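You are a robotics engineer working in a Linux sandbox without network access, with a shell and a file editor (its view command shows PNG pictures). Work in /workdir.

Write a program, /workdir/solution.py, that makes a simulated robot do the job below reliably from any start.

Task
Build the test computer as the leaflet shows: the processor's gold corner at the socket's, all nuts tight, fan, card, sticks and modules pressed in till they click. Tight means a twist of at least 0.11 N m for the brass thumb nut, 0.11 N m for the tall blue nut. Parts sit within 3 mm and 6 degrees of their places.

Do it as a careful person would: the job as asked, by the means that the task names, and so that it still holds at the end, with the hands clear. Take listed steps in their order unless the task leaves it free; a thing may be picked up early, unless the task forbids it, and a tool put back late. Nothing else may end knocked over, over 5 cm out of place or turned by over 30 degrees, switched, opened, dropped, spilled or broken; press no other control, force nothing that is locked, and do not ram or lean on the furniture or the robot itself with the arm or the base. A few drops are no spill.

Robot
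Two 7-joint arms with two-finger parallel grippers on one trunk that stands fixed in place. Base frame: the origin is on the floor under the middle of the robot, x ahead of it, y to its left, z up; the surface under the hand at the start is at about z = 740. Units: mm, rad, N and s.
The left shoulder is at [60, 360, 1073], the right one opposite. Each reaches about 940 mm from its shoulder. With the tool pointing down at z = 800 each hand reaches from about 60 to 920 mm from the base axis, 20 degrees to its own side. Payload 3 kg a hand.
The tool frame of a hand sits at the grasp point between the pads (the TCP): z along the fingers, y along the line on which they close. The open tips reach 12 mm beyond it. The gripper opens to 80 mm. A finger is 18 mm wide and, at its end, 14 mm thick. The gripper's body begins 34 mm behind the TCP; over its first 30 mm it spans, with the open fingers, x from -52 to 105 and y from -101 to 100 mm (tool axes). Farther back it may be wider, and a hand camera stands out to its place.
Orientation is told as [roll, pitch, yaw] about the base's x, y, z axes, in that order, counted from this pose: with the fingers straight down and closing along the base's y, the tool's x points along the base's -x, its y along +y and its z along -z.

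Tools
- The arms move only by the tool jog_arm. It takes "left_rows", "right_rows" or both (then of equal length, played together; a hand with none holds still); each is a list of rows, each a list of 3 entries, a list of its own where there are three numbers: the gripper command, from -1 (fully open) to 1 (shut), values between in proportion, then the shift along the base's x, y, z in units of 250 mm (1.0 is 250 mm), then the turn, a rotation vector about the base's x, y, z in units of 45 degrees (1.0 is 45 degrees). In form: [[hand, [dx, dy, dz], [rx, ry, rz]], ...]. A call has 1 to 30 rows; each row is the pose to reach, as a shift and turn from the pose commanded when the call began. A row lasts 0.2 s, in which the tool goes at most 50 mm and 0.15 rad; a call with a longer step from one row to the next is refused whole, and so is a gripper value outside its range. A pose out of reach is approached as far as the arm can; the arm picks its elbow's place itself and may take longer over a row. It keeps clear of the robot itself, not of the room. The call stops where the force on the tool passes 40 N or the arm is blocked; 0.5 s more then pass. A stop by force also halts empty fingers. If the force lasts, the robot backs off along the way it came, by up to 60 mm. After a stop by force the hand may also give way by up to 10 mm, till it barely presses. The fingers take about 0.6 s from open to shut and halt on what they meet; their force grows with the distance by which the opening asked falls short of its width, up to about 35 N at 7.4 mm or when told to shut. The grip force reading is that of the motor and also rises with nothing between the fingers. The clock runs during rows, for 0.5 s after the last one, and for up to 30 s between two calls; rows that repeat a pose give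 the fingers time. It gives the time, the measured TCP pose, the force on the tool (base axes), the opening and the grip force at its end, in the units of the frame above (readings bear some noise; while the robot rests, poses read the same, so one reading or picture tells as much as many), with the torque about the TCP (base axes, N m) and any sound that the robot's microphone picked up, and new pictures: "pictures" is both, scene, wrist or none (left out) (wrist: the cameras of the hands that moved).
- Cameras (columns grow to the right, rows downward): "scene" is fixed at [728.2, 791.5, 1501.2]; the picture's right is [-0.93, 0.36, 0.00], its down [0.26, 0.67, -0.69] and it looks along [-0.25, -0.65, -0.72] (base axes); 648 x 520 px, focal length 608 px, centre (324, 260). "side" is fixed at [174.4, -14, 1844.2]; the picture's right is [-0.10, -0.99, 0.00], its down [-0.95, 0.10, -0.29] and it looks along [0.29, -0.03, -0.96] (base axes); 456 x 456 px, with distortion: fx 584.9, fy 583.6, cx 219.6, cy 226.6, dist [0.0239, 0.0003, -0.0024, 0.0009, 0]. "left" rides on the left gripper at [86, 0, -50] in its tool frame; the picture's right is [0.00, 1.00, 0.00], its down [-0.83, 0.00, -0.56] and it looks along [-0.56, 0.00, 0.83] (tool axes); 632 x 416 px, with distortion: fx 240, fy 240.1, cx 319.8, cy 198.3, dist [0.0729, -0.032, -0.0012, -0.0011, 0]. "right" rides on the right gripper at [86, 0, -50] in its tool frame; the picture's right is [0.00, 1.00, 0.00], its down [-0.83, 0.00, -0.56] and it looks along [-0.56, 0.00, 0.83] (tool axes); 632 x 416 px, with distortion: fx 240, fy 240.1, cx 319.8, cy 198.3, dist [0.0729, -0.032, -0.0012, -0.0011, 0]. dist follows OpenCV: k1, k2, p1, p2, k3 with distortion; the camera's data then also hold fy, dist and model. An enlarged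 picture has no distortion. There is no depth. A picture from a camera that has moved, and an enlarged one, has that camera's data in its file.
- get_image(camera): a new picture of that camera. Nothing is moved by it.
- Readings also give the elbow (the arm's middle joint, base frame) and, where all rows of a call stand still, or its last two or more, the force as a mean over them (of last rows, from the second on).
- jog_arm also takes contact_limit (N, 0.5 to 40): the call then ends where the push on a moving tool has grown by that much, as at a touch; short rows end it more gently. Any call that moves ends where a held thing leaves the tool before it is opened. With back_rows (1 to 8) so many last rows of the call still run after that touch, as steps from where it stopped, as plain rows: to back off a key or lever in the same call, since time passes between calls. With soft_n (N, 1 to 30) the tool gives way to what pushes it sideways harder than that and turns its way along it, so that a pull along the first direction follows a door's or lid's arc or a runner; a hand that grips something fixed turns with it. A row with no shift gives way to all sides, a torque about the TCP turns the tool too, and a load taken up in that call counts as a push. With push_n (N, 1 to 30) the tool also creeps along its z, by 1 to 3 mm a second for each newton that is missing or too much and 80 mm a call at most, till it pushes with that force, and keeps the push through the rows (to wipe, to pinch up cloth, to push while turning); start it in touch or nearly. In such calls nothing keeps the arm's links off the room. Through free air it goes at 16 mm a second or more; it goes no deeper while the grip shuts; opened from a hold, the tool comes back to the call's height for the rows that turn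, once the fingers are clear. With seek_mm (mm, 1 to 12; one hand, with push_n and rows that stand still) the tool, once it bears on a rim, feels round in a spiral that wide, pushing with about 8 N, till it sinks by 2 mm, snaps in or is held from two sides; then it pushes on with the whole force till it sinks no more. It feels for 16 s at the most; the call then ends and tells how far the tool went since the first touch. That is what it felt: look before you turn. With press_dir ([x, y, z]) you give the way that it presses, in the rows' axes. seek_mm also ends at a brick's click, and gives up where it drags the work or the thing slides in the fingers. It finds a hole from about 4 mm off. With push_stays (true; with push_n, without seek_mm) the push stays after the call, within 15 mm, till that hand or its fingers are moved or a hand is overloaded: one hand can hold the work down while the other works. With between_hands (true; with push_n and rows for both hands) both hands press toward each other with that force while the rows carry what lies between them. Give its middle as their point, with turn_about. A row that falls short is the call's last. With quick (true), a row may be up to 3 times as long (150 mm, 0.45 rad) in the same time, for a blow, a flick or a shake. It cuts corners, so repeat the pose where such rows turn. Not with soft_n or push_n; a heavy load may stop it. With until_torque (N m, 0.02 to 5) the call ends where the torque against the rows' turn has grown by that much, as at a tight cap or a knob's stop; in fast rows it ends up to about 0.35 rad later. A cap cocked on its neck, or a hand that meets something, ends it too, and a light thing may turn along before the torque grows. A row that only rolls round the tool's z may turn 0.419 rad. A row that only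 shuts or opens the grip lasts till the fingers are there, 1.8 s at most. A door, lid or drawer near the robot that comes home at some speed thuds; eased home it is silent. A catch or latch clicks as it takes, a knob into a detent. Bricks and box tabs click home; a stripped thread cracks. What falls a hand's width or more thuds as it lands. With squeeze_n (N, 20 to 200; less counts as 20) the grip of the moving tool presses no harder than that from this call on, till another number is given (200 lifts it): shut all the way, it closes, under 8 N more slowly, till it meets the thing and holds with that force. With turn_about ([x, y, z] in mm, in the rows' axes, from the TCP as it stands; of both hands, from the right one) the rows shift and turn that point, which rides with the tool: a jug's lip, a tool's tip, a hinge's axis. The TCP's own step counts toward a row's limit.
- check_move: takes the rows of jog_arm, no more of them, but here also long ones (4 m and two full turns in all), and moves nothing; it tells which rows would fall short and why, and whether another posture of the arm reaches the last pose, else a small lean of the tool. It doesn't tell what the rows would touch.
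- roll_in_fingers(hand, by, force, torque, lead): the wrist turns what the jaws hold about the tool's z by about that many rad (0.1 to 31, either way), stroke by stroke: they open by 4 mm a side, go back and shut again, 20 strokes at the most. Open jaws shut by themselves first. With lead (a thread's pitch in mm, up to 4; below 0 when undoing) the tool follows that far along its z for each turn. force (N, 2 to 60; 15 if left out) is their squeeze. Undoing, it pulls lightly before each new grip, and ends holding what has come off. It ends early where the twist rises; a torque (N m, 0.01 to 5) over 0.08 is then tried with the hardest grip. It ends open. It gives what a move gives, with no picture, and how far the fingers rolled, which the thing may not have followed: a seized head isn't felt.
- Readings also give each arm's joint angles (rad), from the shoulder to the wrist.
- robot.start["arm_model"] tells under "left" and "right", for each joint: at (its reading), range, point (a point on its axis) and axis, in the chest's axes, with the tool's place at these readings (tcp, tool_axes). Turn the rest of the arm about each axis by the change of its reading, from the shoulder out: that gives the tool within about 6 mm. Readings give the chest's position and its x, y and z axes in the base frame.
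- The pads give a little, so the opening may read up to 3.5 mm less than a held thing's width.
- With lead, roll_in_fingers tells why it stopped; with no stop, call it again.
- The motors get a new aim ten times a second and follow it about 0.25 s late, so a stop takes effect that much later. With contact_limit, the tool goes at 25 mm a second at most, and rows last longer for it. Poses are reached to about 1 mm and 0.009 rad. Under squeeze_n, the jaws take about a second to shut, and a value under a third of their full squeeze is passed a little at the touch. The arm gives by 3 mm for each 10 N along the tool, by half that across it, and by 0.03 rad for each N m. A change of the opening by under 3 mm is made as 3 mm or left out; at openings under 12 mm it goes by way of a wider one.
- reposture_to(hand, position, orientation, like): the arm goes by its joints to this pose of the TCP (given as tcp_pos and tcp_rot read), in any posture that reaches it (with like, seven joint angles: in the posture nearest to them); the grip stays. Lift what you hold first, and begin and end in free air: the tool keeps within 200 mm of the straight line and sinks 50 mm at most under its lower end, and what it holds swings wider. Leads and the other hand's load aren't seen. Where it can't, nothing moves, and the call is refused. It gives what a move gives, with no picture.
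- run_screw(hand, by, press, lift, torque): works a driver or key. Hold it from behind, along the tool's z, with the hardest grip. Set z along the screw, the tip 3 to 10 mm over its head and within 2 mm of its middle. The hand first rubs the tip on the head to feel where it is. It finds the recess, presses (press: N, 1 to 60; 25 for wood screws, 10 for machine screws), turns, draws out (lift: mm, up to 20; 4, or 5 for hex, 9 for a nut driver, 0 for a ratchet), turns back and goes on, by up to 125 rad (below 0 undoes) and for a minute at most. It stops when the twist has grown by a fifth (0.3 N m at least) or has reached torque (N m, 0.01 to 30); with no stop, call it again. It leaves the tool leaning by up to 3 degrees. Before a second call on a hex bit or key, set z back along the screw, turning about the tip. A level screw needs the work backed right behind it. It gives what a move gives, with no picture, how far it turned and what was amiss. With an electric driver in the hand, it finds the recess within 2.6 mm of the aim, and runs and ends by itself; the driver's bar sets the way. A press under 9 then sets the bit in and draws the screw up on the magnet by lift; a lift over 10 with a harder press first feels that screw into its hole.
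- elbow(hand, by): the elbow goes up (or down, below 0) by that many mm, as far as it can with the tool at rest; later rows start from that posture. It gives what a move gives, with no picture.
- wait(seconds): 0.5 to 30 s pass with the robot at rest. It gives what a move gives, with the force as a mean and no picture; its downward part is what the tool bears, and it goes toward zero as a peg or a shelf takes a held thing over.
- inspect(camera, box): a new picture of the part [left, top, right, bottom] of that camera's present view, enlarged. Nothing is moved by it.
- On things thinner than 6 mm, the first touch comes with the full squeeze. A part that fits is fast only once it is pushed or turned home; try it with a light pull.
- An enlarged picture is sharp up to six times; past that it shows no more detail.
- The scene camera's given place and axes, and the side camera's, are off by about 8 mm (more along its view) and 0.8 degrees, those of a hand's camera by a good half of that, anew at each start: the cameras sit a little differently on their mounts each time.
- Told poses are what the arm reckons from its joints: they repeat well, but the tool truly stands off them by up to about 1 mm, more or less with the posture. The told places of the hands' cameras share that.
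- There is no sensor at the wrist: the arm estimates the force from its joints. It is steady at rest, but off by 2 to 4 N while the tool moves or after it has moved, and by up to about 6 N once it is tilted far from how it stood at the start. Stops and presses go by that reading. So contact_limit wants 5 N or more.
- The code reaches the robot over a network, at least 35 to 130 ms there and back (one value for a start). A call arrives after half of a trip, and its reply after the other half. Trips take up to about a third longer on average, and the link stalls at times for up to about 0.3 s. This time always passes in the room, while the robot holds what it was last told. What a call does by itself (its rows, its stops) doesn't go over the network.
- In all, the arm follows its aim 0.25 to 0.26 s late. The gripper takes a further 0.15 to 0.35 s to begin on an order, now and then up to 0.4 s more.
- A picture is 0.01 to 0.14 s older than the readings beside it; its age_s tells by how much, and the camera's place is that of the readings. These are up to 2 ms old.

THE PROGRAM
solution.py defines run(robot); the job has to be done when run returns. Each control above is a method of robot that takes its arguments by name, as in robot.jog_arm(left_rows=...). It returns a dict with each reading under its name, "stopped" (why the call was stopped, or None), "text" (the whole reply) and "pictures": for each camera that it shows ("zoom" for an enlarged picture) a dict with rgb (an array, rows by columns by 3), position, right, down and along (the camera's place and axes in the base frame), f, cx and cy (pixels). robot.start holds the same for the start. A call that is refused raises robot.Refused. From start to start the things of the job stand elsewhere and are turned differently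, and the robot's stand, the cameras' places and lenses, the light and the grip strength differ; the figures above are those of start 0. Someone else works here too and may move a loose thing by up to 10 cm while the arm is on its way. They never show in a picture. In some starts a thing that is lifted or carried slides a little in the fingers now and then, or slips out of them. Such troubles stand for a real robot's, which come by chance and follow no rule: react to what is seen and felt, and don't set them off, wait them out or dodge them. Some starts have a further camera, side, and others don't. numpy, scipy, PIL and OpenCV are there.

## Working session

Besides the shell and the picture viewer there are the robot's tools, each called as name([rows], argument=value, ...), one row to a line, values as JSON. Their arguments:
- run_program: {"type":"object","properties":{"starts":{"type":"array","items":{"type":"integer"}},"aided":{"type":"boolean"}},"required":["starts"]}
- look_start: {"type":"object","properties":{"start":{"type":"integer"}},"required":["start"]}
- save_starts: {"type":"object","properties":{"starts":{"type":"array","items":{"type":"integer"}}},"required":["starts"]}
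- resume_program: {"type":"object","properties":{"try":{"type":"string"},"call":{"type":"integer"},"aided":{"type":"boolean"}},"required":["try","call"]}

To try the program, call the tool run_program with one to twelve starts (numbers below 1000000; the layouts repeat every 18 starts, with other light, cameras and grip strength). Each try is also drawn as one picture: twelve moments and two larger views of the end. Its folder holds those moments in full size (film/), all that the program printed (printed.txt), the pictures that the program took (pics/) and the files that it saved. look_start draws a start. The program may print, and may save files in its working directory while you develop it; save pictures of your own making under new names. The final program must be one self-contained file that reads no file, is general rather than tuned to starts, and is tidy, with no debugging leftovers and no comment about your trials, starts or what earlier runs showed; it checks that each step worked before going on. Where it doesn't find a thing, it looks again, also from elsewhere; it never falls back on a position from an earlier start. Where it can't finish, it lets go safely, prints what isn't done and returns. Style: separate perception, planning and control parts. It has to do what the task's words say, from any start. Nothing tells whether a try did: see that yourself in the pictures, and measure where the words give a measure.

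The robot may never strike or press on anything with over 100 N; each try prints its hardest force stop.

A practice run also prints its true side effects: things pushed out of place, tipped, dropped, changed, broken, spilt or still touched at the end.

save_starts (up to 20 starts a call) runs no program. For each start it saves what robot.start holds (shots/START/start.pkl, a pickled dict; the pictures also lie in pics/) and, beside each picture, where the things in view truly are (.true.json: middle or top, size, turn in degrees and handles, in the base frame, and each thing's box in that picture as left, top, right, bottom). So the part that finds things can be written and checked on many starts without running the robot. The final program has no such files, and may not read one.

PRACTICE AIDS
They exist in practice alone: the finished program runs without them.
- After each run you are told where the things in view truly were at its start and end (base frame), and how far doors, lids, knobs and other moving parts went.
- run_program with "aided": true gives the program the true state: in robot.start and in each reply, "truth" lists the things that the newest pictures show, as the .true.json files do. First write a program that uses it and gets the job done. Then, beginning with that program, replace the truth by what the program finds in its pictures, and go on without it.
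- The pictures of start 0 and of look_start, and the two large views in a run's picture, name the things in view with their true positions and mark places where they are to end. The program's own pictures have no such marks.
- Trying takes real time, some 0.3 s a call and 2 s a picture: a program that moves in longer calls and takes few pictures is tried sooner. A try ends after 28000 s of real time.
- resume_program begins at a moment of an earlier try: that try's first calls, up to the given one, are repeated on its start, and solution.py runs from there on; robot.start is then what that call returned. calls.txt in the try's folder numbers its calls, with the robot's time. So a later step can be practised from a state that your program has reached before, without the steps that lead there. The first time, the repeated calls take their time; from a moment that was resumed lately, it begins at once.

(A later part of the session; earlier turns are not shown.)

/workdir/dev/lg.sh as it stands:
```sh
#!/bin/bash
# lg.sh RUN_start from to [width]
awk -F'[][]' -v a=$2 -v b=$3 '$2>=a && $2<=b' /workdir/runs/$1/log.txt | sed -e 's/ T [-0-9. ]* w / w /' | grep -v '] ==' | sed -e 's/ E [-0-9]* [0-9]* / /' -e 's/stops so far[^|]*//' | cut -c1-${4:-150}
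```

run_program(starts=[239,240,241,242,243,244,245,246,247,248,249,250])

```text
start 239: the program ran to its end; ended at 1430 s after 722 calls; force stops 0; side effects: none; picture: runs/041_start239/film.png
truly, at the start (base frame, mm): small mainboard middle [582.0, 303.0, 768.0], turned -161.0 degrees; orange board spacer middle [637.0, 204.0, 747.0], turned -93.0 degrees; orange board spacer middle [557.0, 412.0, 747.0], turned -145.0 degrees; orange board spacer middle [524.0, 385.0, 747.0], turned 165.0 degrees; orange board spacer middle [610.0, 451.0, 747.0], turned -9.0 degrees; small processor middle [623.0, -160.0, 757.0], turned -90.0 degrees; heat sink middle [510.0, -237.0, 755.0], turned 11.0 degrees; brass thumb nut middle [471.0, 164.0, 747.0], turned 177.0 degrees; brass thumb nut middle [466.0, 128.0, 747.0], turned -54.0 degrees; brass thumb nut middle [519.0, 82.0, 747.0], turned 77.0 degrees; brass thumb nut middle [535.0, 15.0, 747.0], turned -90.0 degrees; tall blue nut middle [502.0, -46.0, 749.0], turned 39.0 degrees; tall blue nut middle [510.0, -99.0, 749.0], turned 34.0 degrees; white sink fan middle [620.0, -250.0, 752.0], turned -90.0 degrees; blue memory stick middle [767.0, -285.0, 762.0], turned -90.0 degrees; blue memory stick middle [725.0, -285.0, 762.0], turned -90.0 degrees
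truly, at the end (base frame, mm): small mainboard middle [674.0, 29.0, 797.0], turned -90.0 degrees; orange board spacer middle [750.0, 125.0, 775.0], turned -47.0 degrees; orange board spacer middle [598.0, -67.0, 775.0], turned -175.0 degrees; orange board spacer middle [598.0, 125.0, 775.0], turned 151.0 degrees; orange board spacer middle [749.0, -67.0, 775.0], turned 82.0 degrees; small processor middle [674.0, 11.0, 790.0], turned -90.0 degrees; heat sink middle [674.0, 10.0, 808.0], turned 90.0 degrees; brass thumb nut middle [597.0, 125.0, 791.0], turned 112.0 degrees; brass thumb nut middle [598.0, -67.0, 791.0], turned -97.0 degrees; brass thumb nut middle [750.0, -67.0, 791.0], turned 62.0 degrees; brass thumb nut middle [749.0, 125.0, 791.0], turned -141.0 degrees; tall blue nut middle [674.0, 61.0, 817.0], turned 31.0 degrees; tall blue nut middle [674.0, -39.0, 817.0], turned 31.0 degrees; white sink fan middle [674.0, 10.0, 827.0], turned 0.0 degrees; blue memory stick middle [628.0, 11.0, 803.0], turned -90.0 degrees; blue memory stick middle [720.0, 11.0, 803.0], turned -90.0 degrees
The computer is built.

start 240: the program ran to its end; ended at 1665 s after 841 calls; force stops 1, the hardest at 40 N; side effects: none; picture: runs/041_start240/film.png
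truly, at the start (base frame, mm): small mainboard middle [454.0, 246.0, 765.0], turned 89.0 degrees; orange board spacer middle [568.0, 76.0, 747.0], turned 127.0 degrees; orange board spacer middle [404.0, 114.0, 747.0], turned 77.0 degrees; orange board spacer middle [669.0, 200.0, 747.0], turned -137.0 degrees; orange board spacer middle [383.0, 6.0, 747.0], turned -43.0 degrees; small processor middle [523.0, -260.0, 757.0], turned -90.0 degrees; heat sink middle [408.0, -328.0, 755.0], turned 125.0 degrees; brass thumb nut middle [504.0, 94.0, 747.0], turned 163.0 degrees; brass thumb nut middle [457.0, 48.0, 747.0], turned -26.0 degrees; brass thumb nut middle [446.0, -36.0, 747.0], turned -86.0 degrees; brass thumb nut middle [415.0, 43.0, 747.0], turned -1.0 degrees; tall blue nut middle [451.0, -181.0, 749.0], turned -45.0 degrees; tall blue nut middle [365.0, -121.0, 749.0], turned 76.0 degrees; white sink fan middle [524.0, -376.0, 752.0], turned -93.0 degrees; blue memory stick middle [667.0, -385.0, 762.0], turned -90.0 degrees; blue memory stick middle [625.0, -385.0, 762.0], turned -90.0 degrees
truly, at the end (base frame, mm): small mainboard middle [574.0, -73.0, 797.0], turned -91.0 degrees; orange board spacer middle [651.0, 22.0, 775.0], turned -174.0 degrees; orange board spacer middle [648.0, -169.0, 775.0], turned -14.0 degrees; orange board spacer middle [496.0, -167.0, 775.0], turned -110.0 degrees; orange board spacer middle [499.0, 25.0, 775.0], turned -44.0 degrees; small processor middle [573.0, -91.0, 790.0], turned -91.0 degrees; heat sink middle [574.0, -92.0, 808.0], turned -91.0 degrees; brass thumb nut middle [652.0, 22.0, 791.0], turned 161.0 degrees; brass thumb nut middle [648.0, -170.0, 791.0], turned -170.0 degrees; brass thumb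 nut middle [496.0, -167.0, 791.0], turned -51.0 degrees; brass thumb nut middle [500.0, 25.0, 791.0], turned -62.0 degrees; tall blue nut middle [573.0, -141.0, 817.0], turned 26.0 degrees; tall blue nut middle [575.0, -41.0, 817.0], turned 4.0 degrees; white sink fan middle [574.0, -92.0, 827.0], turned -91.0 degrees; blue memory stick middle [620.0, -92.0, 803.0], turned -91.0 degrees; blue memory stick middle [528.0, -90.0, 803.0], turned -91.0 degrees
Trouble: the fingers did not get the spacer.
Trouble: no spacer is to be seen.
The computer is built.

start 241: the program ran to its end; ended at 1703 s after 926 calls; force stops 0; side effects: pc power on the floor; picture: runs/041_start241/film.png
truly, at the start (base frame, mm): small mainboard middle [517.0, 312.0, 768.0], turned -110.0 degrees; orange board spacer middle [399.0, 89.0, 747.0], turned -153.0 degrees; orange board spacer middle [693.0, 225.0, 747.0], turned -109.0 degrees; orange board spacer middle [546.0, 96.0, 747.0], turned -30.0 degrees; small processor middle [528.0, -259.0, 757.0], turned -84.0 degrees; heat sink middle [411.0, -292.0, 755.0], turned -85.0 degrees; brass thumb nut middle [389.0, -23.0, 747.0], turned 42.0 degrees; brass thumb nut middle [392.0, 23.0, 747.0], turned -103.0 degrees; brass thumb nut middle [449.0, 27.0, 747.0], turned -25.0 degrees; brass thumb nut middle [417.0, -87.0, 747.0], turned -72.0 degrees; tall blue nut middle [462.0, -149.0, 749.0], turned 35.0 degrees; tall blue nut middle [404.0, -156.0, 749.0], turned 90.0 degrees; white sink fan middle [495.0, -368.0, 752.0], turned 77.0 degrees; blue memory stick middle [667.0, -385.0, 762.0], turned -90.0 degrees; blue memory stick middle [625.0, -385.0, 762.0], turned -90.0 degrees; green network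 card middle [625.0, -252.0, 776.0], turned -90.0 degrees
truly, at the end (base frame, mm): small mainboard middle [572.0, -73.0, 797.0], turned -91.0 degrees; orange board spacer middle [498.0, 25.0, 775.0], turned -168.0 degrees; orange board spacer middle [650.0, 22.0, 775.0], turned -71.0 degrees; orange board spacer middle [495.0, -167.0, 775.0], turned 157.0 degrees; orange board spacer middle [647.0, -169.0, 775.0], turned -120.0 degrees; small processor middle [572.0, -91.0, 790.0], turned -91.0 degrees; heat sink middle [572.0, -91.0, 808.0], turned -91.0 degrees; brass thumb nut middle [495.0, -167.0, 791.0], turned 32.0 degrees; brass thumb nut middle [498.0, 25.0, 791.0], turned -109.0 degrees; brass thumb nut middle [647.0, -170.0, 791.0], turned -153.0 degrees; brass thumb nut middle [650.0, 22.0, 791.0], turned -9.0 degrees; tall blue nut middle [573.0, -41.0, 817.0], turned 23.0 degrees; tall blue nut middle [571.0, -141.0, 817.0], turned 42.0 degrees; white sink fan middle [572.0, -91.0, 827.0], turned 179.0 degrees; blue memory stick middle [618.0, -92.0, 803.0], turned -91.0 degrees; blue memory stick middle [526.0, -90.0, 803.0], turned -91.0 degrees
Trouble: the fingers did not get the spacer.
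Trouble: the yellow module slipped out of the fingers.
Trouble: no yellow module is to be seen.
Trouble: no yellow module is to be seen.
Trouble: no yellow module is to be seen.
Trouble: no yellow module is to be seen.
Trouble: no yellow module is to be seen.
Trouble: no yellow module is to be seen.
Trouble: no yellow module is to be seen.
Trouble: no yellow module is to be seen.
Trouble: no yellow module is to be seen.
Trouble: no yellow module is to be seen.
Trouble: no yellow module is to be seen.
Stopped: the yellow module does not get to its place.
Not done: yellow module

start 242: the program ran to its end; ended at 2173 s after 1134 calls; force stops 2, the hardest at 40 N; side effects: none; picture: runs/041_start242/film.png
truly, at the start (base frame, mm): small mainboard middle [738.0, 298.0, 772.0], turned 93.0 degrees; orange board spacer middle [593.0, 97.0, 747.0], turned 107.0 degrees; orange board spacer middle [541.0, 351.0, 747.0], turned -45.0 degrees; orange board spacer middle [549.0, -62.0, 747.0], turned 51.0 degrees; small processor middle [674.0, -213.0, 757.0], turned -89.0 degrees; heat sink middle [574.0, -272.0, 755.0], turned 89.0 degrees; brass thumb nut middle [567.0, 227.0, 747.0], turned 164.0 degrees; brass thumb nut middle [524.0, 73.0, 747.0], turned -57.0 degrees; brass thumb nut middle [582.0, -121.0, 747.0], turned -98.0 degrees; brass thumb nut middle [599.0, -71.0, 747.0], turned 39.0 degrees; tall blue nut middle [538.0, -131.0, 749.0], turned -118.0 degrees; tall blue nut middle [598.0, -181.0, 749.0], turned 18.0 degrees; white sink fan middle [665.0, -309.0, 752.0], turned -88.0 degrees; blue memory stick middle [817.0, -335.0, 762.0], turned -90.0 degrees; blue memory stick middle [775.0, -335.0, 762.0], turned -90.0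 degrees; green network card middle [775.0, -202.0, 776.0], turned -90.0 degrees
truly, at the end (base frame, mm): small mainboard middle [724.0, -19.0, 797.0], turned -91.0 degrees; orange board spacer middle [647.0, -115.0, 775.0], turned 41.0 degrees; orange board spacer middle [799.0, -116.0, 775.0], turned 77.0 degrees; orange board spacer middle [649.0, 77.0, 775.0], turned -90.0 degrees; orange board spacer middle [801.0, 76.0, 775.0], turned 156.0 degrees; small processor middle [724.0, -37.0, 790.0], turned -91.0 degrees; heat sink middle [724.0, -38.0, 808.0], turned 89.0 degrees; brass thumb nut middle [647.0, -115.0, 791.0], turned 107.0 degrees; brass thumb nut middle [799.0, -116.0, 791.0], turned -157.0 degrees; brass thumb nut middle [649.0, 77.0, 791.0], turned -102.0 degrees; brass thumb nut middle [801.0, 76.0, 791.0], turned -3.0 degrees; tall blue nut middle [723.0, -87.0, 817.0], turned -67.0 degrees; tall blue nut middle [724.0, 13.0, 817.0], turned 45.0 degrees; white sink fan middle [724.0, -38.0, 827.0], turned -1.0 degrees; blue memory stick middle [678.0, -37.0, 803.0], turned -91.0 degrees; blue memory stick middle [770.0, -38.0, 803.0], turned -91.0 degrees
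Trouble: the blue nut is not in its place.
Trouble: the blue nut slipped out of the fingers.
Trouble: the blue nut slipped out of the fingers.
Trouble: the memory stick did not click.
Trouble: the memory stick is not in its place.
Trouble: the memory stick did not click.
Trouble: the yellow module slipped out of the fingers.
The computer is built.

start 243: the program ran to its end; ended at 1530 s after 788 calls; force stops 0; side effects: none; picture: runs/041_start243/film.png
truly, at the start (base frame, mm): small mainboard middle [581.0, 295.0, 772.0], turned -154.0 degrees; orange board spacer middle [459.0, 115.0, 747.0], turned 20.0 degrees; orange board spacer middle [525.0, 176.0, 747.0], turned 105.0 degrees; orange board spacer middle [534.0, 126.0, 747.0], turned 18.0 degrees; small processor middle [575.0, -260.0, 757.0], turned -88.0 degrees; heat sink middle [468.0, -356.0, 755.0], turned 79.0 degrees; brass thumb nut middle [480.0, 39.0, 747.0], turned -42.0 degrees; brass thumb nut middle [471.0, -84.0, 747.0], turned -22.0 degrees; brass thumb nut middle [526.0, 84.0, 747.0], turned -105.0 degrees; brass thumb nut middle [494.0, -26.0, 747.0], turned -169.0 degrees; tall blue nut middle [460.0, -129.0, 749.0], turned 179.0 degrees; tall blue nut middle [474.0, -215.0, 749.0], turned -159.0 degrees; white sink fan middle [571.0, -326.0, 752.0], turned -93.0 degrees; blue memory stick middle [717.0, -385.0, 762.0], turned -90.0 degrees; blue memory stick middle [675.0, -385.0, 762.0], turned -90.0 degrees; green network card middle [675.0, -252.0, 776.0], turned -90.0 degrees
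truly, at the end (base frame, mm): small mainboard middle [621.0, -69.0, 797.0], turned -89.0 degrees; orange board spacer middle [547.0, -166.0, 775.0], turned -7.0 degrees; orange board spacer middle [699.0, -164.0, 775.0], turned -54.0 degrees; orange board spacer middle [544.0, 25.0, 775.0], turned 108.0 degrees; orange board spacer middle [696.0, 29.0, 775.0], turned 94.0 degrees; small processor middle [621.0, -87.0, 790.0], turned -89.0 degrees; heat sink middle [621.0, -88.0, 808.0], turned 91.0 degrees; brass thumb nut middle [699.0, -164.0, 791.0], turned -141.0 degrees; brass thumb nut middle [547.0, -166.0, 791.0], turned -12.0 degrees; brass thumb nut middle [696.0, 28.0, 791.0], turned -84.0 degrees; brass thumb nut middle [544.0, 25.0, 791.0], turned 61.0 degrees; tall blue nut middle [621.0, -37.0, 817.0], turned -11.0 degrees; tall blue nut middle [623.0, -137.0, 817.0], turned -55.0 degrees; white sink fan middle [621.0, -88.0, 827.0], turned 1.0 degrees; blue memory stick middle [576.0, -88.0, 803.0], turned -89.0 degrees; blue memory stick middle [668.0, -86.0, 803.0], turned -89.0 degrees
The computer is built.

start 244: the program ran to its end; ended at 1627 s after 839 calls; force stops 0; side effects: none; picture: runs/041_start244/film.png
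truly, at the start (base frame, mm): small mainboard middle [740.0, 210.0, 772.0], turned -2.0 degrees; orange board spacer middle [597.0, 26.0, 747.0], turned 100.0 degrees; orange board spacer middle [626.0, 264.0, 747.0], turned -132.0 degrees; orange board spacer middle [611.0, 70.0, 747.0], turned -154.0 degrees; orange board spacer middle [553.0, -62.0, 747.0], turned 94.0 degrees; small processor middle [673.0, -310.0, 757.0], turned -90.0 degrees; heat sink middle [558.0, -427.0, 755.0], turned 90.0 degrees; brass thumb nut middle [683.0, 43.0, 747.0], turned -144.0 degrees; brass thumb nut middle [546.0, -130.0, 747.0], turned 20.0 degrees; brass thumb nut middle [602.0, -32.0, 747.0], turned -5.0 degrees; brass thumb nut middle [590.0, -177.0, 747.0], turned 93.0 degrees; tall blue nut middle [538.0, -187.0, 749.0], turned 66.0 degrees; tall blue nut middle [587.0, -312.0, 749.0], turned -8.0 degrees; white sink fan middle [671.0, -378.0, 752.0], turned -90.0 degrees; blue memory stick middle [817.0, -435.0, 762.0], turned -90.0 degrees; blue memory stick middle [775.0, -435.0, 762.0], turned -90.0 degrees
truly, at the end (base frame, mm): small mainboard middle [722.0, -119.0, 797.0], turned -90.0 degrees; orange board spacer middle [797.0, -217.0, 775.0], turned 24.0 degrees; orange board spacer middle [646.0, -216.0, 775.0], turned 138.0 degrees; orange board spacer middle [798.0, -25.0, 775.0], turned 146.0 degrees; orange board spacer middle [646.0, -24.0, 775.0], turned 80.0 degrees; small processor middle [721.0, -137.0, 790.0], turned -90.0 degrees; heat sink middle [722.0, -138.0, 808.0], turned 90.0 degrees; brass thumb nut middle [798.0, -216.0, 791.0], turned 160.0 degrees; brass thumb nut middle [799.0, -24.0, 791.0], turned 142.0 degrees; brass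 thumb nut middle [647.0, -24.0, 791.0], turned 39.0 degrees; brass thumb nut middle [646.0, -216.0, 791.0], turned 121.0 degrees; tall blue nut middle [722.0, -87.0, 817.0], turned 118.0 degrees; tall blue nut middle [721.0, -187.0, 817.0], turned -78.0 degrees; white sink fan middle [722.0, -138.0, 827.0], turned 0.0 degrees; blue memory stick middle [676.0, -137.0, 803.0], turned -90.0 degrees; blue memory stick middle [768.0, -138.0, 803.0], turned -90.0 degrees
Trouble: the brass nut is not where it was.
Trouble: the yellow module slipped out of the fingers.
The computer is built.

start 245: the program ran to its end; ended at 1413 s after 738 calls; force stops 0; side effects: none; picture: runs/041_start245/film.png
truly, at the start (base frame, mm): small mainboard middle [537.0, 365.0, 772.0], turned 129.0 degrees; orange board spacer middle [713.0, 328.0, 747.0], turned 4.0 degrees; orange board spacer middle [440.0, 237.0, 747.0], turned -129.0 degrees; small processor middle [522.0, -161.0, 757.0], turned -92.0 degrees; heat sink middle [473.0, -421.0, 755.0], turned 8.0 degrees; brass thumb nut middle [480.0, 211.0, 747.0], turned 128.0 degrees; brass thumb nut middle [400.0, 48.0, 747.0], turned -63.0 degrees; brass thumb nut middle [455.0, 85.0, 747.0], turned 59.0 degrees; brass thumb nut middle [389.0, -2.0, 747.0], turned 168.0 degrees; tall blue nut middle [447.0, 31.0, 755.0], turned -85.0 degrees; tall blue nut middle [390.0, -49.0, 749.0], turned -151.0 degrees; white sink fan middle [492.0, -238.0, 752.0], turned -109.0 degrees; blue memory stick middle [667.0, -285.0, 762.0], turned -90.0 degrees; blue memory stick middle [625.0, -285.0, 762.0], turned -90.0 degrees; green network card middle [625.0, -152.0, 776.0], turned -90.0 degrees; yellow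 power module middle [580.0, -374.0, 751.0], turned -10.0 degrees
truly, at the end (base frame, mm): small mainboard middle [574.0, 30.0, 797.0], turned -90.0 degrees; orange board spacer middle [498.0, -66.0, 775.0], turned -48.0 degrees; orange board spacer middle [650.0, -65.0, 775.0], turned 35.0 degrees; orange board spacer middle [649.0, 126.0, 775.0], turned -99.0 degrees; small processor middle [574.0, 12.0, 790.0], turned -90.0 degrees; heat sink middle [574.0, 12.0, 808.0], turned 91.0 degrees; brass thumb nut middle [498.0, -66.0, 791.0], turned 35.0 degrees; brass thumb nut middle [649.0, 127.0, 791.0], turned -81.0 degrees; brass thumb nut middle [497.0, 126.0, 791.0], turned -10.0 degrees; brass thumb nut middle [650.0, -65.0, 791.0], turned -118.0 degrees; tall blue nut middle [574.0, -38.0, 817.0], turned -88.0 degrees; tall blue nut middle [574.0, 62.0, 817.0], turned 50.0 degrees; white sink fan middle [574.0, 12.0, 827.0], turned -89.0 degrees; blue memory stick middle [620.0, 13.0, 803.0], turned -90.0 degrees; blue memory stick middle [528.0, 12.0, 803.0], turned -90.0 degrees; green network card middle [573.0, 104.0, 817.0], turned -89.0 degrees
The computer is built.

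start 246: the program ran to its end; ended at 1388 s after 745 calls; force stops 0; side effects: none; picture: runs/041_start246/film.png
truly, at the start (base frame, mm): small mainboard middle [619.0, 321.0, 772.0], turned 77.0 degrees; orange board spacer middle [482.0, 307.0, 747.0], turned 35.0 degrees; orange board spacer middle [536.0, 162.0, 747.0], turned -15.0 degrees; small processor middle [623.0, -210.0, 757.0], turned -90.0 degrees; heat sink middle [508.0, -360.0, 755.0], turned -79.0 degrees; brass thumb nut middle [499.0, 139.0, 747.0], turned 99.0 degrees; brass thumb nut middle [606.0, 152.0, 747.0], turned -164.0 degrees; brass thumb nut middle [504.0, 4.0, 747.0], turned -166.0 degrees; brass thumb nut middle [506.0, 63.0, 747.0], turned 50.0 degrees; tall blue nut middle [556.0, -30.0, 749.0], turned 75.0 degrees; tall blue nut middle [530.0, -157.0, 749.0], turned -57.0 degrees; white sink fan middle [623.0, -296.0, 752.0], turned -95.0 degrees; blue memory stick middle [767.0, -335.0, 762.0], turned -90.0 degrees; blue memory stick middle [725.0, -335.0, 762.0], turned -90.0 degrees; green network card middle [725.0, -202.0, 776.0], turned -90.0 degrees; yellow power module middle [673.0, -370.0, 764.0], turned -90.0 degrees
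truly, at the end (base frame, mm): small mainboard middle [676.0, -22.0, 797.0], turned -91.0 degrees; orange board spacer middle [750.0, -119.0, 775.0], turned 140.0 degrees; orange board spacer middle [753.0, 73.0, 775.0], turned 89.0 degrees; orange board spacer middle [597.0, -117.0, 775.0], turned -68.0 degrees; small processor middle [676.0, -40.0, 790.0], turned -91.0 degrees; heat sink middle [676.0, -40.0, 808.0], turned -91.0 degrees; brass thumb nut middle [598.0, -117.0, 791.0], turned 68.0 degrees; brass thumb nut middle [753.0, 73.0, 791.0], turned -176.0 degrees; brass thumb nut middle [601.0, 75.0, 791.0], turned 131.0 degrees; brass thumb nut middle [750.0, -119.0, 791.0], turned -43.0 degrees; tall blue nut middle [676.0, 10.0, 817.0], turned 16.0 degrees; tall blue nut middle [675.0, -90.0, 817.0], turned -82.0 degrees; white sink fan middle [676.0, -40.0, 827.0], turned -2.0 degrees; blue memory stick middle [630.0, -39.0, 803.0], turned -91.0 degrees; blue memory stick middle [722.0, -41.0, 803.0], turned -91.0 degrees; green network card middle [676.0, 51.0, 817.0], turned -91.0 degrees
The computer is built.

start 247: the program ran to its end; ended at 1567 s after 775 calls; force stops 0; side effects: none; picture: runs/041_start247/film.png
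truly, at the start (base frame, mm): small mainboard middle [541.0, 238.0, 769.0], turned -176.0 degrees; orange board spacer middle [467.0, 395.0, 747.0], turned -27.0 degrees; orange board spacer middle [421.0, 15.0, 747.0], turned -25.0 degrees; orange board spacer middle [632.0, 146.0, 747.0], turned 59.0 degrees; orange board spacer middle [485.0, 132.0, 747.0], turned 85.0 degrees; small processor middle [573.0, -210.0, 757.0], turned -90.0 degrees; heat sink middle [466.0, -242.0, 755.0], turned 73.0 degrees; brass thumb nut middle [509.0, 67.0, 747.0], turned -8.0 degrees; brass thumb nut middle [465.0, 60.0, 747.0], turned -41.0 degrees; brass thumb nut middle [504.0, -18.0, 747.0], turned -91.0 degrees; brass thumb nut middle [489.0, -131.0, 747.0], turned -132.0 degrees; tall blue nut middle [456.0, -76.0, 749.0], turned 110.0 degrees; tall blue nut middle [443.0, -134.0, 749.0], turned 1.0 degrees; white sink fan middle [564.0, -337.0, 752.0], turned 106.0 degrees; blue memory stick middle [717.0, -335.0, 762.0], turned -90.0 degrees; blue memory stick middle [675.0, -335.0, 762.0], turned -90.0 degrees
truly, at the end (base frame, mm): small mainboard middle [624.0, -22.0, 797.0], turned -91.0 degrees; orange board spacer middle [550.0, 75.0, 775.0], turned -71.0 degrees; orange board spacer middle [702.0, 73.0, 775.0], turned 20.0 degrees; orange board spacer middle [546.0, -117.0, 775.0], turned 67.0 degrees; orange board spacer middle [697.0, -119.0, 775.0], turned -6.0 degrees; small processor middle [623.0, -39.0, 790.0], turned -92.0 degrees; heat sink middle [624.0, -40.0, 808.0], turned 88.0 degrees; brass thumb nut middle [702.0, 73.0, 791.0], turned -62.0 degrees; brass thumb nut middle [698.0, -119.0, 791.0], turned -98.0 degrees; brass thumb nut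 middle [546.0, -116.0, 791.0], turned 137.0 degrees; brass thumb nut middle [550.0, 76.0, 791.0], turned -100.0 degrees; tall blue nut middle [622.0, -90.0, 817.0], turned -5.0 degrees; tall blue nut middle [625.0, 10.0, 817.0], turned 32.0 degrees; white sink fan middle [624.0, -40.0, 827.0], turned 88.0 degrees; blue memory stick middle [577.0, -39.0, 803.0], turned -91.0 degrees; blue memory stick middle [669.0, -41.0, 803.0], turned -91.0 degrees
Trouble: the brass nut is not where it was.
The computer is built.

start 248: the program ran to its end; ended at 1518 s after 716 calls; force stops 0; side effects: none; picture: runs/041_start248/film.png
truly, at the start (base frame, mm): small mainboard middle [745.0, 339.0, 770.0], turned 86.0 degrees; orange board spacer middle [615.0, 377.0, 747.0], turned -92.0 degrees; orange board spacer middle [592.0, 342.0, 747.0], turned -109.0 degrees; orange board spacer middle [540.0, 183.0, 747.0], turned 52.0 degrees; orange board spacer middle [576.0, 407.0, 747.0], turned 39.0 degrees; small processor middle [673.0, -210.0, 757.0], turned -90.0 degrees; heat sink middle [564.0, -420.0, 755.0], turned 9.0 degrees; brass thumb nut middle [557.0, 25.0, 747.0], turned -159.0 degrees; brass thumb nut middle [601.0, 66.0, 747.0], turned -155.0 degrees; brass thumb nut middle [600.0, -4.0, 747.0], turned -127.0 degrees; brass thumb nut middle [539.0, -70.0, 747.0], turned 134.0 degrees; tall blue nut middle [601.0, -60.0, 749.0], turned 175.0 degrees; tall blue nut middle [585.0, -193.0, 749.0], turned 107.0 degrees; white sink fan middle [675.0, -305.0, 752.0], turned -84.0 degrees; blue memory stick middle [817.0, -335.0, 762.0], turned -90.0 degrees; blue memory stick middle [775.0, -335.0, 762.0], turned -90.0 degrees
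truly, at the end (base frame, mm): small mainboard middle [724.0, -22.0, 797.0], turned -91.0 degrees; orange board spacer middle [649.0, 75.0, 775.0], turned -122.0 degrees; orange board spacer middle [801.0, 74.0, 775.0], turned 40.0 degrees; orange board spacer middle [799.0, -117.0, 775.0], turned -23.0 degrees; orange board spacer middle [647.0, -116.0, 775.0], turned -6.0 degrees; small processor middle [724.0, -39.0, 790.0], turned -91.0 degrees; heat sink middle [724.0, -40.0, 808.0], turned 89.0 degrees; brass thumb nut middle [649.0, 76.0, 791.0], turned -140.0 degrees; brass thumb nut middle [799.0, -118.0, 791.0], turned -157.0 degrees; brass thumb nut middle [647.0, -116.0, 791.0], turned -84.0 degrees; brass thumb nut middle [801.0, 74.0, 791.0], turned -157.0 degrees; tall blue nut middle [723.0, -90.0, 817.0], turned -74.0 degrees; tall blue nut middle [725.0, 10.0, 817.0], turned 100.0 degrees; white sink fan middle [724.0, -40.0, 827.0], turned -1.0 degrees; blue memory stick middle [678.0, -39.0, 803.0], turned -91.0 degrees; blue memory stick middle [770.0, -40.0, 803.0], turned -91.0 degrees
The computer is built.

start 249: the program ran to its end; ended at 1469 s after 757 calls; force stops 0; side effects: none; picture: runs/041_start249/film.png
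truly, at the start (base frame, mm): small mainboard middle [536.0, 302.0, 768.0], turned -101.0 degrees; orange board spacer middle [552.0, 213.0, 747.0], turned -83.0 degrees; orange board spacer middle [752.0, 157.0, 747.0], turned 110.0 degrees; orange board spacer middle [705.0, 130.0, 747.0], turned 149.0 degrees; small processor middle [623.0, -210.0, 757.0], turned -90.0 degrees; heat sink middle [510.0, -349.0, 755.0], turned 92.0 degrees; brass thumb nut middle [558.0, -40.0, 747.0], turned 71.0 degrees; brass thumb nut middle [631.0, 136.0, 747.0], turned 21.0 degrees; brass thumb nut middle [492.0, 57.0, 747.0], turned 66.0 degrees; brass thumb nut middle [510.0, 1.0, 747.0], turned 180.0 degrees; tall blue nut middle [555.0, 29.0, 755.0], turned -61.0 degrees; tall blue nut middle [498.0, -76.0, 749.0], turned -1.0 degrees; white sink fan middle [604.0, -310.0, 752.0], turned 51.0 degrees; blue memory stick middle [767.0, -335.0, 762.0], turned -90.0 degrees; blue memory stick middle [725.0, -335.0, 762.0], turned -90.0 degrees; green network card middle [725.0, -202.0, 776.0], turned -90.0 degrees
truly, at the end (base frame, mm): small mainboard middle [674.0, -19.0, 797.0], turned -91.0 degrees; orange board spacer middle [597.0, -116.0, 775.0], turned -14.0 degrees; orange board spacer middle [749.0, -116.0, 775.0], turned 95.0 degrees; orange board spacer middle [751.0, 75.0, 775.0], turned -172.0 degrees; small processor middle [673.0, -37.0, 790.0], turned -91.0 degrees; heat sink middle [674.0, -38.0, 808.0], turned 89.0 degrees; brass thumb nut middle [597.0, -115.0, 791.0], turned 120.0 degrees; brass thumb nut middle [750.0, 76.0, 791.0], turned 8.0 degrees; brass thumb nut middle [749.0, -116.0, 791.0], turned 10.0 degrees; brass thumb nut middle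 [598.0, 77.0, 791.0], turned -139.0 degrees; tall blue nut middle [674.0, 13.0, 817.0], turned -18.0 degrees; tall blue nut middle [673.0, -87.0, 817.0], turned -88.0 degrees; white sink fan middle [674.0, -38.0, 827.0], turned 89.0 degrees; blue memory stick middle [719.0, -38.0, 803.0], turned -91.0 degrees; blue memory stick middle [628.0, -37.0, 803.0], turned -91.0 degrees; green network card middle [675.0, 54.0, 817.0], turned -91.0 degrees
The computer is built.

start 250: the program ran to its end; ended at 1571 s after 791 calls; force stops 0; side effects: none; picture: runs/041_start250/film.png
truly, at the start (base frame, mm): small mainboard middle [541.0, 478.0, 765.0], turned -44.0 degrees; orange board spacer middle [447.0, 398.0, 747.0], turned 107.0 degrees; orange board spacer middle [417.0, 127.0, 747.0], turned -61.0 degrees; orange board spacer middle [680.0, 253.0, 747.0], turned 24.0 degrees; orange board spacer middle [560.0, 178.0, 747.0], turned -10.0 degrees; small processor middle [523.0, -160.0, 757.0], turned -90.0 degrees; heat sink middle [444.0, -196.0, 755.0], turned -84.0 degrees; brass thumb nut middle [502.0, 179.0, 747.0], turned -34.0 degrees; brass thumb nut middle [456.0, 75.0, 747.0], turned -94.0 degrees; brass thumb nut middle [398.0, 39.0, 747.0], turned -110.0 degrees; brass thumb nut middle [407.0, -15.0, 747.0], turned -102.0 degrees; tall blue nut middle [392.0, -78.0, 749.0], turned 131.0 degrees; tall blue nut middle [456.0, -86.0, 749.0], turned 151.0 degrees; white sink fan middle [525.0, -265.0, 752.0], turned -95.0 degrees; blue memory stick middle [667.0, -285.0, 762.0], turned -90.0 degrees; blue memory stick middle [625.0, -285.0, 762.0], turned -90.0 degrees
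truly, at the end (base frame, mm): small mainboard middle [575.0, 31.0, 797.0], turned -90.0 degrees; orange board spacer middle [499.0, 127.0, 775.0], turned 93.0 degrees; orange board spacer middle [497.0, -65.0, 775.0], turned -111.0 degrees; orange board spacer middle [651.0, 127.0, 775.0], turned 41.0 degrees; orange board spacer middle [650.0, -65.0, 775.0], turned 80.0 degrees; small processor middle [575.0, 13.0, 790.0], turned -91.0 degrees; heat sink middle [575.0, 13.0, 808.0], turned -91.0 degrees; brass thumb nut middle [651.0, 127.0, 791.0], turned -19.0 degrees; brass thumb nut middle [499.0, 128.0, 791.0], turned -39.0 degrees; brass thumb nut middle [498.0, -64.0, 791.0], turned 175.0 degrees; brass thumb nut middle [650.0, -65.0, 791.0], turned -118.0 degrees; tall blue nut middle [575.0, -37.0, 817.0], turned -24.0 degrees; tall blue nut middle [575.0, 63.0, 817.0], turned 35.0 degrees; white sink fan middle [575.0, 13.0, 827.0], turned -1.0 degrees; blue memory stick middle [621.0, 13.0, 803.0], turned -90.0 degrees; blue memory stick middle [529.0, 14.0, 803.0], turned -90.0 degrees
Trouble: the spacer is not where it was.
Trouble: the yellow module is not where it was.
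The computer is built.
```

```bash
cd /workdir; n=$(grep "TROUBLE the yellow module slipped" runs/041_start241/log.txt | head -1 | sed 's/\[\([0-9]*\)\].*/\1/'); dev/lg.sh 041_start241 $((n-14)) $n 200; grep -m1 tray runs/041_start241/log.txt; for s in 240 241; do n=$(grep "did not get" runs/041_start$s/log.txt | head -1 | sed 's/\[\([0-9]*\)\].*/\1/'); echo == $s; dev/lg.sh 041_start$s $((n-9)) $((n+1)) 200; done; grep -h "passed its limit" runs/041_start24[02]/log.txt | cut -c1-150
```

```text
[719] l  14r g69  > 559.5 246.6 1051.4 | 0.4 -36.0 -90.6 | F -2 2 -1 w 68.7 
[721] sight v217 yellow module 0.56 [-0.2 0. 0.2 0. -0.1 0.1]
[722] r  8r g0  > 559.5 -29.6 973.8 | -0.1 59.8 -89.9 | F -1 -2 3 w 51.2 
[723] l  7r g69  > 560.0 23.9 1030.7 | 0.2 -36.0 -90.4 | F 1 2 -0 w 68.7 
[724] l  10r g69 contact=10 > 559.7 -3.6 995.1 | -0.2 -36.0 -89.9 | F -1 3 1 w 68.7 
[725] l  3r g0  > 559.8 -3.5 994.8 | -0.2 -36.0 -89.9 | F -1 3 1 w 49.4 
[726] r  3r g60  > 559.8 -29.6 973.9 | -0.1 59.7 -89.9 | F -1 -0 2 w 60.2 
[727] r  12r g60  > 560.3 -300.6 1009.1 | 0.0 60.0 -90.0 | F -0 -1 1 w 60.2 
[728] l  7r g0  > 559.8 248.0 1051.1 | -0.2 -36.1 -89.9 | F -1 1 1 w 49.4 
[730] sight v218 yellow module 0.28 [ 0. 0. -0. 0. 0. 0.]
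[731] r  16r g60  > 620.1 -359.9 1039.6 | 0.1 0.1 0.1 | F 2 -2 1 w 60.2 
[732] l  17r g0  > 540.4 122.3 1001.7 | -12.7 -19.9 -57.0 | F -0 1 0 w 0.0 heard: thud | row 5: the held thing left the tool
[733] l  3r g59  > 540.3 122.1 1001.7 | -12.7 -19.9 -57.0 | F -0 1 0 w 58.8 heard: thud, thud
[733] TROUBLE the yellow module slipped out of the fingers
[20] id v8 tray 0.73 [ 583.7 -344.3 740. ] yaw 0 tilt 0
== 240
[67] l  5r g80  > 698.7 345.4 1003.3 | 0.1 22.0 0.0 | F -2 -2 0 w 80.1 
[69] TRANSFER spacer left 2.9 (668,200,753 y-15 p0) -> (650,26,791 y-30 p0) PLACE [ 0. 0. 12.7]
[70] l  8r g38  > 668.2 200.0 818.0 | -0.1 -0.2 -15.2 | F 0 -2 2 w 38.1 
[72] again v42 spacer True 0.87 d [ 1.3 -0.3 0. ] [0. 0. 0.]
[73] l  3r g22  > 669.4 199.3 778.2 | -0.1 -0.1 -15.2 | F -0 -0 1 w 21.9 
[74] l  8r g22 contact=10 > 669.6 200.1 752.7 | -0.1 -0.1 -15.1 | F -0 -3 2 w 21.9 
[75] l  3r g0  > 669.6 200.1 752.7 | -0.1 -0.1 -15.1 | F -0 -3 2 w 0.0 
[76] l  3r g22  > 669.7 200.1 752.8 | -0.1 -0.1 -15.1 | F 0 -3 2 w 21.9 
[76] TROUBLE the fingers did not get the spacer
[77] l  5r g22 contact=15 > 669.6 200.1 797.6 | -0.1 -0.2 -15.1 | F -0 -2 -1 w 21.9 
== 241
[156] id v67 spacer 0.83 [468.9 292.6 740. ] yaw 0 tilt 0
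[157] TRANSFER spacer left 6.6 (469,293,754 y-15 p4) -> (499,-167,792 y-90 p4) PLACE [ 0.3 0. 14. ]
[158] l  4r g38  > 469.1 292.8 818.9 | 0.0 4.3 -15.0 | F -2 2 3 w 37.7 
[160] again v69 spacer True 0.88 d [0.1 0.4 0. ] [0. 0. 0.]
[161] l  3r g22  > 469.0 292.9 780.1 | 0.2 3.9 -15.0 | F -2 2 2 w 21.6 
[162] l  8r g22 contact=10 > 469.6 292.8 754.3 | 0.3 3.9 -15.0 | F -0 0 1 w 21.6 
[163] l  3r g0  > 469.6 292.8 754.3 | 0.3 3.9 -15.0 | F -0 0 1 w 0.0 
[164] l  3r g22  > 469.5 292.8 754.3 | 0.3 3.9 -15.0 | F -0 0 1 w 22.0 
[164] TROUBLE the fingers did not get the spacer
[165] l  5r g22 contact=15 > 468.8 292.9 799.3 | 0.3 3.9 -15.0 | F -0 2 1 w 22.0 
[663] r  2r g0 push_n=30 seek_mm=3 > 574.4 -92.3 836.9 | -0.1 -8.7 89.2 | F -1 1 -1 T -0.26 -0.28 0.00 w 48.9 E -274 1323 the right went: [-0.9, -0.9,
[570] l  2r g0 push_n=8 seek_mm=3 > 726.3 -88.2 847.1 | 0.0 -35.3 -88.6 | F 0 -1 2 T 0.21 -0.04 -0.15 w 16.8 E 279 1163 the left went: [2.8, 0.8, -0.3
[579] l  2r g0 push_n=8 seek_mm=3 > 720.5 -95.8 845.8 | 0.1 -34.7 -90.5 | F 1 -0 3 T 0.50 0.00 -0.20 w 16.8 E 275 1161 the left went: [-3.1, -2.1, -0.
```

```bash
cd /workdir; for s in 242 244; do n=$(grep "TROUBLE the yellow module slipped" runs/041_start$s/log.txt | head -1 | sed 's/\[\([0-9]*\)\].*/\1/'); echo == $s; dev/lg.sh 041_start$s $((n-22)) $n 200; done; dev/lg.sh 041_start241 705 718 200;  grep -h "slipped" runs/02[5-9]_*/printed.txt runs/03[1-8]_*/printed.txt runs/041_*/printed.txt | sort | uniq -c
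```

```text
== 242
[1059] r  4r g0  > 722.7 -292.4 806.6 | 0.0 -0.2 89.9 | F 0 1 -4 w 7.1 
[1060] r  13r g0  > 654.3 14.2 869.8 | -0.2 -0.1 89.1 | F -1 0 0 w 7.1 
[1062] sight v299 purple module 0.89 [ 2.7 0. -1.4 0.4 0.3 -0.2]
[1064] build v301 True 0.75 [724.84 -21.23 782.53 0.04 -0.02 -0.75] d [ 1.06 -4.05]
[1065] r  3r g0  > 655.1 10.0 843.7 | -0.2 0.0 89.1 | F 1 -1 -0 w 7.1 
[1066] r  5r g0 contact=6 > 655.1 9.5 832.2 | -0.1 -0.1 89.1 | F 0 -1 -0 w 7.1 heard: snap | | row 5: TOUCH
[1066] height purple module -0.3 xy [-0. -0.2]
[1067] r  3r g14  > 655.2 9.4 833.3 | -0.1 -0.1 89.2 | F -0 0 0 w 14.3 
[1068] r  6r g14  > 654.7 9.8 898.0 | -0.1 -0.1 89.1 | F 0 1 -2 w 14.3 
[1070] seated v302 purple module 0.83 [-0.8 1. -0.3 1.2 0.4 -0. ]
[1070] TRANSFER yellow module right 9.7 (677,-476,754 y78 p6) -> (655,-64,827 y-1 p4) PLACE HANDOVER [-7.5 0. 6.8]
[1071] r  16r g76  > 677.4 -475.3 819.6 | 0.2 6.2 78.4 | F 2 -0 0 w 75.6 
[1073] again v303 yellow module True 0.56 d [-0.2 -0.3 0. ] [ 0. -0. 0.1]
[1074] r  3r g60  > 677.1 -476.2 780.1 | 0.2 6.2 78.4 | F -2 0 0 w 59.6 
[1075] r  8r g60 contact=10 > 677.4 -476.2 754.5 | 0.2 6.2 78.4 | F 0 0 -0 w 59.6 
[1076] r  3r g0  > 677.3 -476.2 754.5 | 0.2 6.2 78.4 | F 0 0 -0 w 51.2 
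[1078] sight v304 yellow module 0.63 [-0.8 0. -0.3 0.4 0.4 -0.3]
[1079] r  4r g0  > 677.5 -476.1 770.4 | 0.2 6.2 78.4 | F 1 0 -3 w 51.2 
[1080] r  12r g0  > 611.3 -335.1 946.2 | 2.0 -15.4 84.9 | F -0 0 -2 w 0.0 heard: thud | | row 9: the held thing left the tool
[1081] r  3r g60  > 611.4 -335.6 946.1 | 2.0 -15.4 84.8 | F -0 0 -2 w 59.6 
[1081] TROUBLE the yellow module slipped out of the fingers
== 244
[779] r  13r g0  > 651.4 -87.7 870.5 | 0.5 -0.3 89.8 | F -2 -1 -2 w 7.1 
[781] sight v220 purple module 0.91 [ 2. -0. -1.7 -0. 2.7 -0. ]
[783] build v222 True 0.78 [ 721.88 -120.56 783.41 0.01 0.28 -0.51] d [ 1.05 -1.76]
[784] r  3r g0  > 652.2 -90.5 844.2 | 0.4 -0.3 89.3 | F -2 1 -1 w 7.1 
[785] r  4r g0 contact=6 > 652.3 -90.0 833.4 | 0.5 -0.3 89.3 | F -1 -1 -0 w 7.1 row 4: TOUCH
[785] height purple module -0.0 xy [-0.3 0.2]
[786] r  2r g0 push_n=30 seek_mm=3 > 651.0 -90.5 831.6 | -2.0 0.8 89.2 | F -1 0 -2 w 7.3 the right went: [-1.6, -0.4, -1.7] | heard: snap | row 2: SANK/HELD
[786] height purple module -1.8 xy [ 0.4 -1.2]
[787] r  3r g14  > 650.9 -90.5 831.6 | -2.1 0.9 89.2 | F -2 0 -3 w 13.3 
[788] r  7r g14  > 650.4 -90.5 897.0 | -2.1 0.8 89.2 | F 1 1 -1 w 13.3 
[790] seated v223 purple module 0.84 [-0.5 0.9 -1.1 1.1 0.3 -0.1]
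[790] TRANSFER yellow module right 28.9 (783,-555,758 y1 p-2) -> (579,20,758 y-180 p-2) ASIDE [-12. -0. 28.4]
[791] r  16r g75  > 784.0 -555.1 823.5 | -0.4 -1.7 1.4 | F -2 0 -0 w 75.0 
[793] again v224 yellow module True 0.64 d [1.1 0.3 0. ] [-0. 0. -0.1]
[794] r  3r g59  > 784.7 -554.6 783.8 | 0.1 -1.9 1.4 | F 0 -1 -2 w 59.0 
[795] r  8r g59 contact=10 > 784.4 -554.7 758.4 | 0.1 -1.9 1.4 | F -2 1 -0 w 59.0 
[796] r  3r g0  > 784.4 -554.6 758.3 | 0.1 -1.9 1.4 | F -2 1 -1 w 49.1 
[798] sight v225 yellow module 0.51 [-0.6 -0. -0.1 -0.1 0.8 -0.1]
[799] r  4r g0  > 784.1 -554.6 774.6 | 0.1 -1.9 1.4 | F -0 -0 -2 w 49.1 
[800] r  28r g0  > 781.6 -547.6 869.5 | -0.1 -2.1 3.4 | F 0 -0 -2 w 0.0 row 5: the held thing left the tool
[801] r  3r g59  > 781.8 -547.4 869.9 | 0.0 -2.2 3.4 | F -1 -1 -1 w 59.5 
[801] TROUBLE the yellow module slipped out of the fingers
[705] r  11r g80  > 543.8 -494.2 865.5 | 0.2 5.9 0.1 | F -1 -1 2 w 79.7 
[708] r  11r g80  > 556.0 -508.7 866.3 | -0.1 6.1 75.1 | F 1 -1 4 w 79.7 
[710] askew v215 yellow module 0.67 [ 574.7 -482.3 747.9 32.5 -84.8 26.1]
[710] resolve yellow module True ASKEW [ 559.9 -493.7 748. ] tilt 90 true []
[710] TRANSFER yellow module right 11.0 (571,-486,757 y38 p6) -> (501,-116,828 y-1 p0) PLACE HANDOVER [9. 0. 5.1]
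[711] r  6r g76  > 571.1 -486.1 821.8 | 4.2 6.4 38.0 | F -1 -1 2 w 75.6 
[712] r  3r g60  > 572.8 -487.9 782.9 | 4.6 6.3 38.1 | F 1 -1 2 w 59.6 
[713] r  8r g60 contact=10 > 571.3 -485.3 757.1 | 4.6 6.2 38.1 | F -1 -1 2 w 59.6 
[714] r  3r g0  > 571.5 -485.8 757.1 | 4.6 6.2 38.1 | F -2 -1 1 w 51.2 
[716] sight v216 yellow module 0.56 [-0.2 -0. -0.7 0. 0.5 0. ]
[717] r  4r g0  > 572.0 -486.6 772.2 | 4.6 6.2 38.1 | F -0 -1 1 w 51.2 
[718] r  24r g0  > 559.8 -300.9 1009.4 | -0.2 59.8 -90.1 | F -2 -1 1 w 51.2 
      4 Trouble: the blue nut slipped out of the fingers.
      8 Trouble: the brass nut slipped out of the fingers.
      9 Trouble: the fan slipped out of the fingers.
      9 Trouble: the heat sink slipped out of the fingers.
      4 Trouble: the mainboard slipped out of the fingers.
     12 Trouble: the memory stick slipped out of the fingers.
     10 Trouble: the network card slipped out of the fingers.
     12 Trouble: the processor slipped out of the fingers.
      9 Trouble: the purple module slipped out of the fingers.
      9 Trouble: the red module slipped out of the fingers.
      3 Trouble: the spacer slipped out of the fingers.
     14 Trouble: the yellow module slipped out of the fingers.
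```

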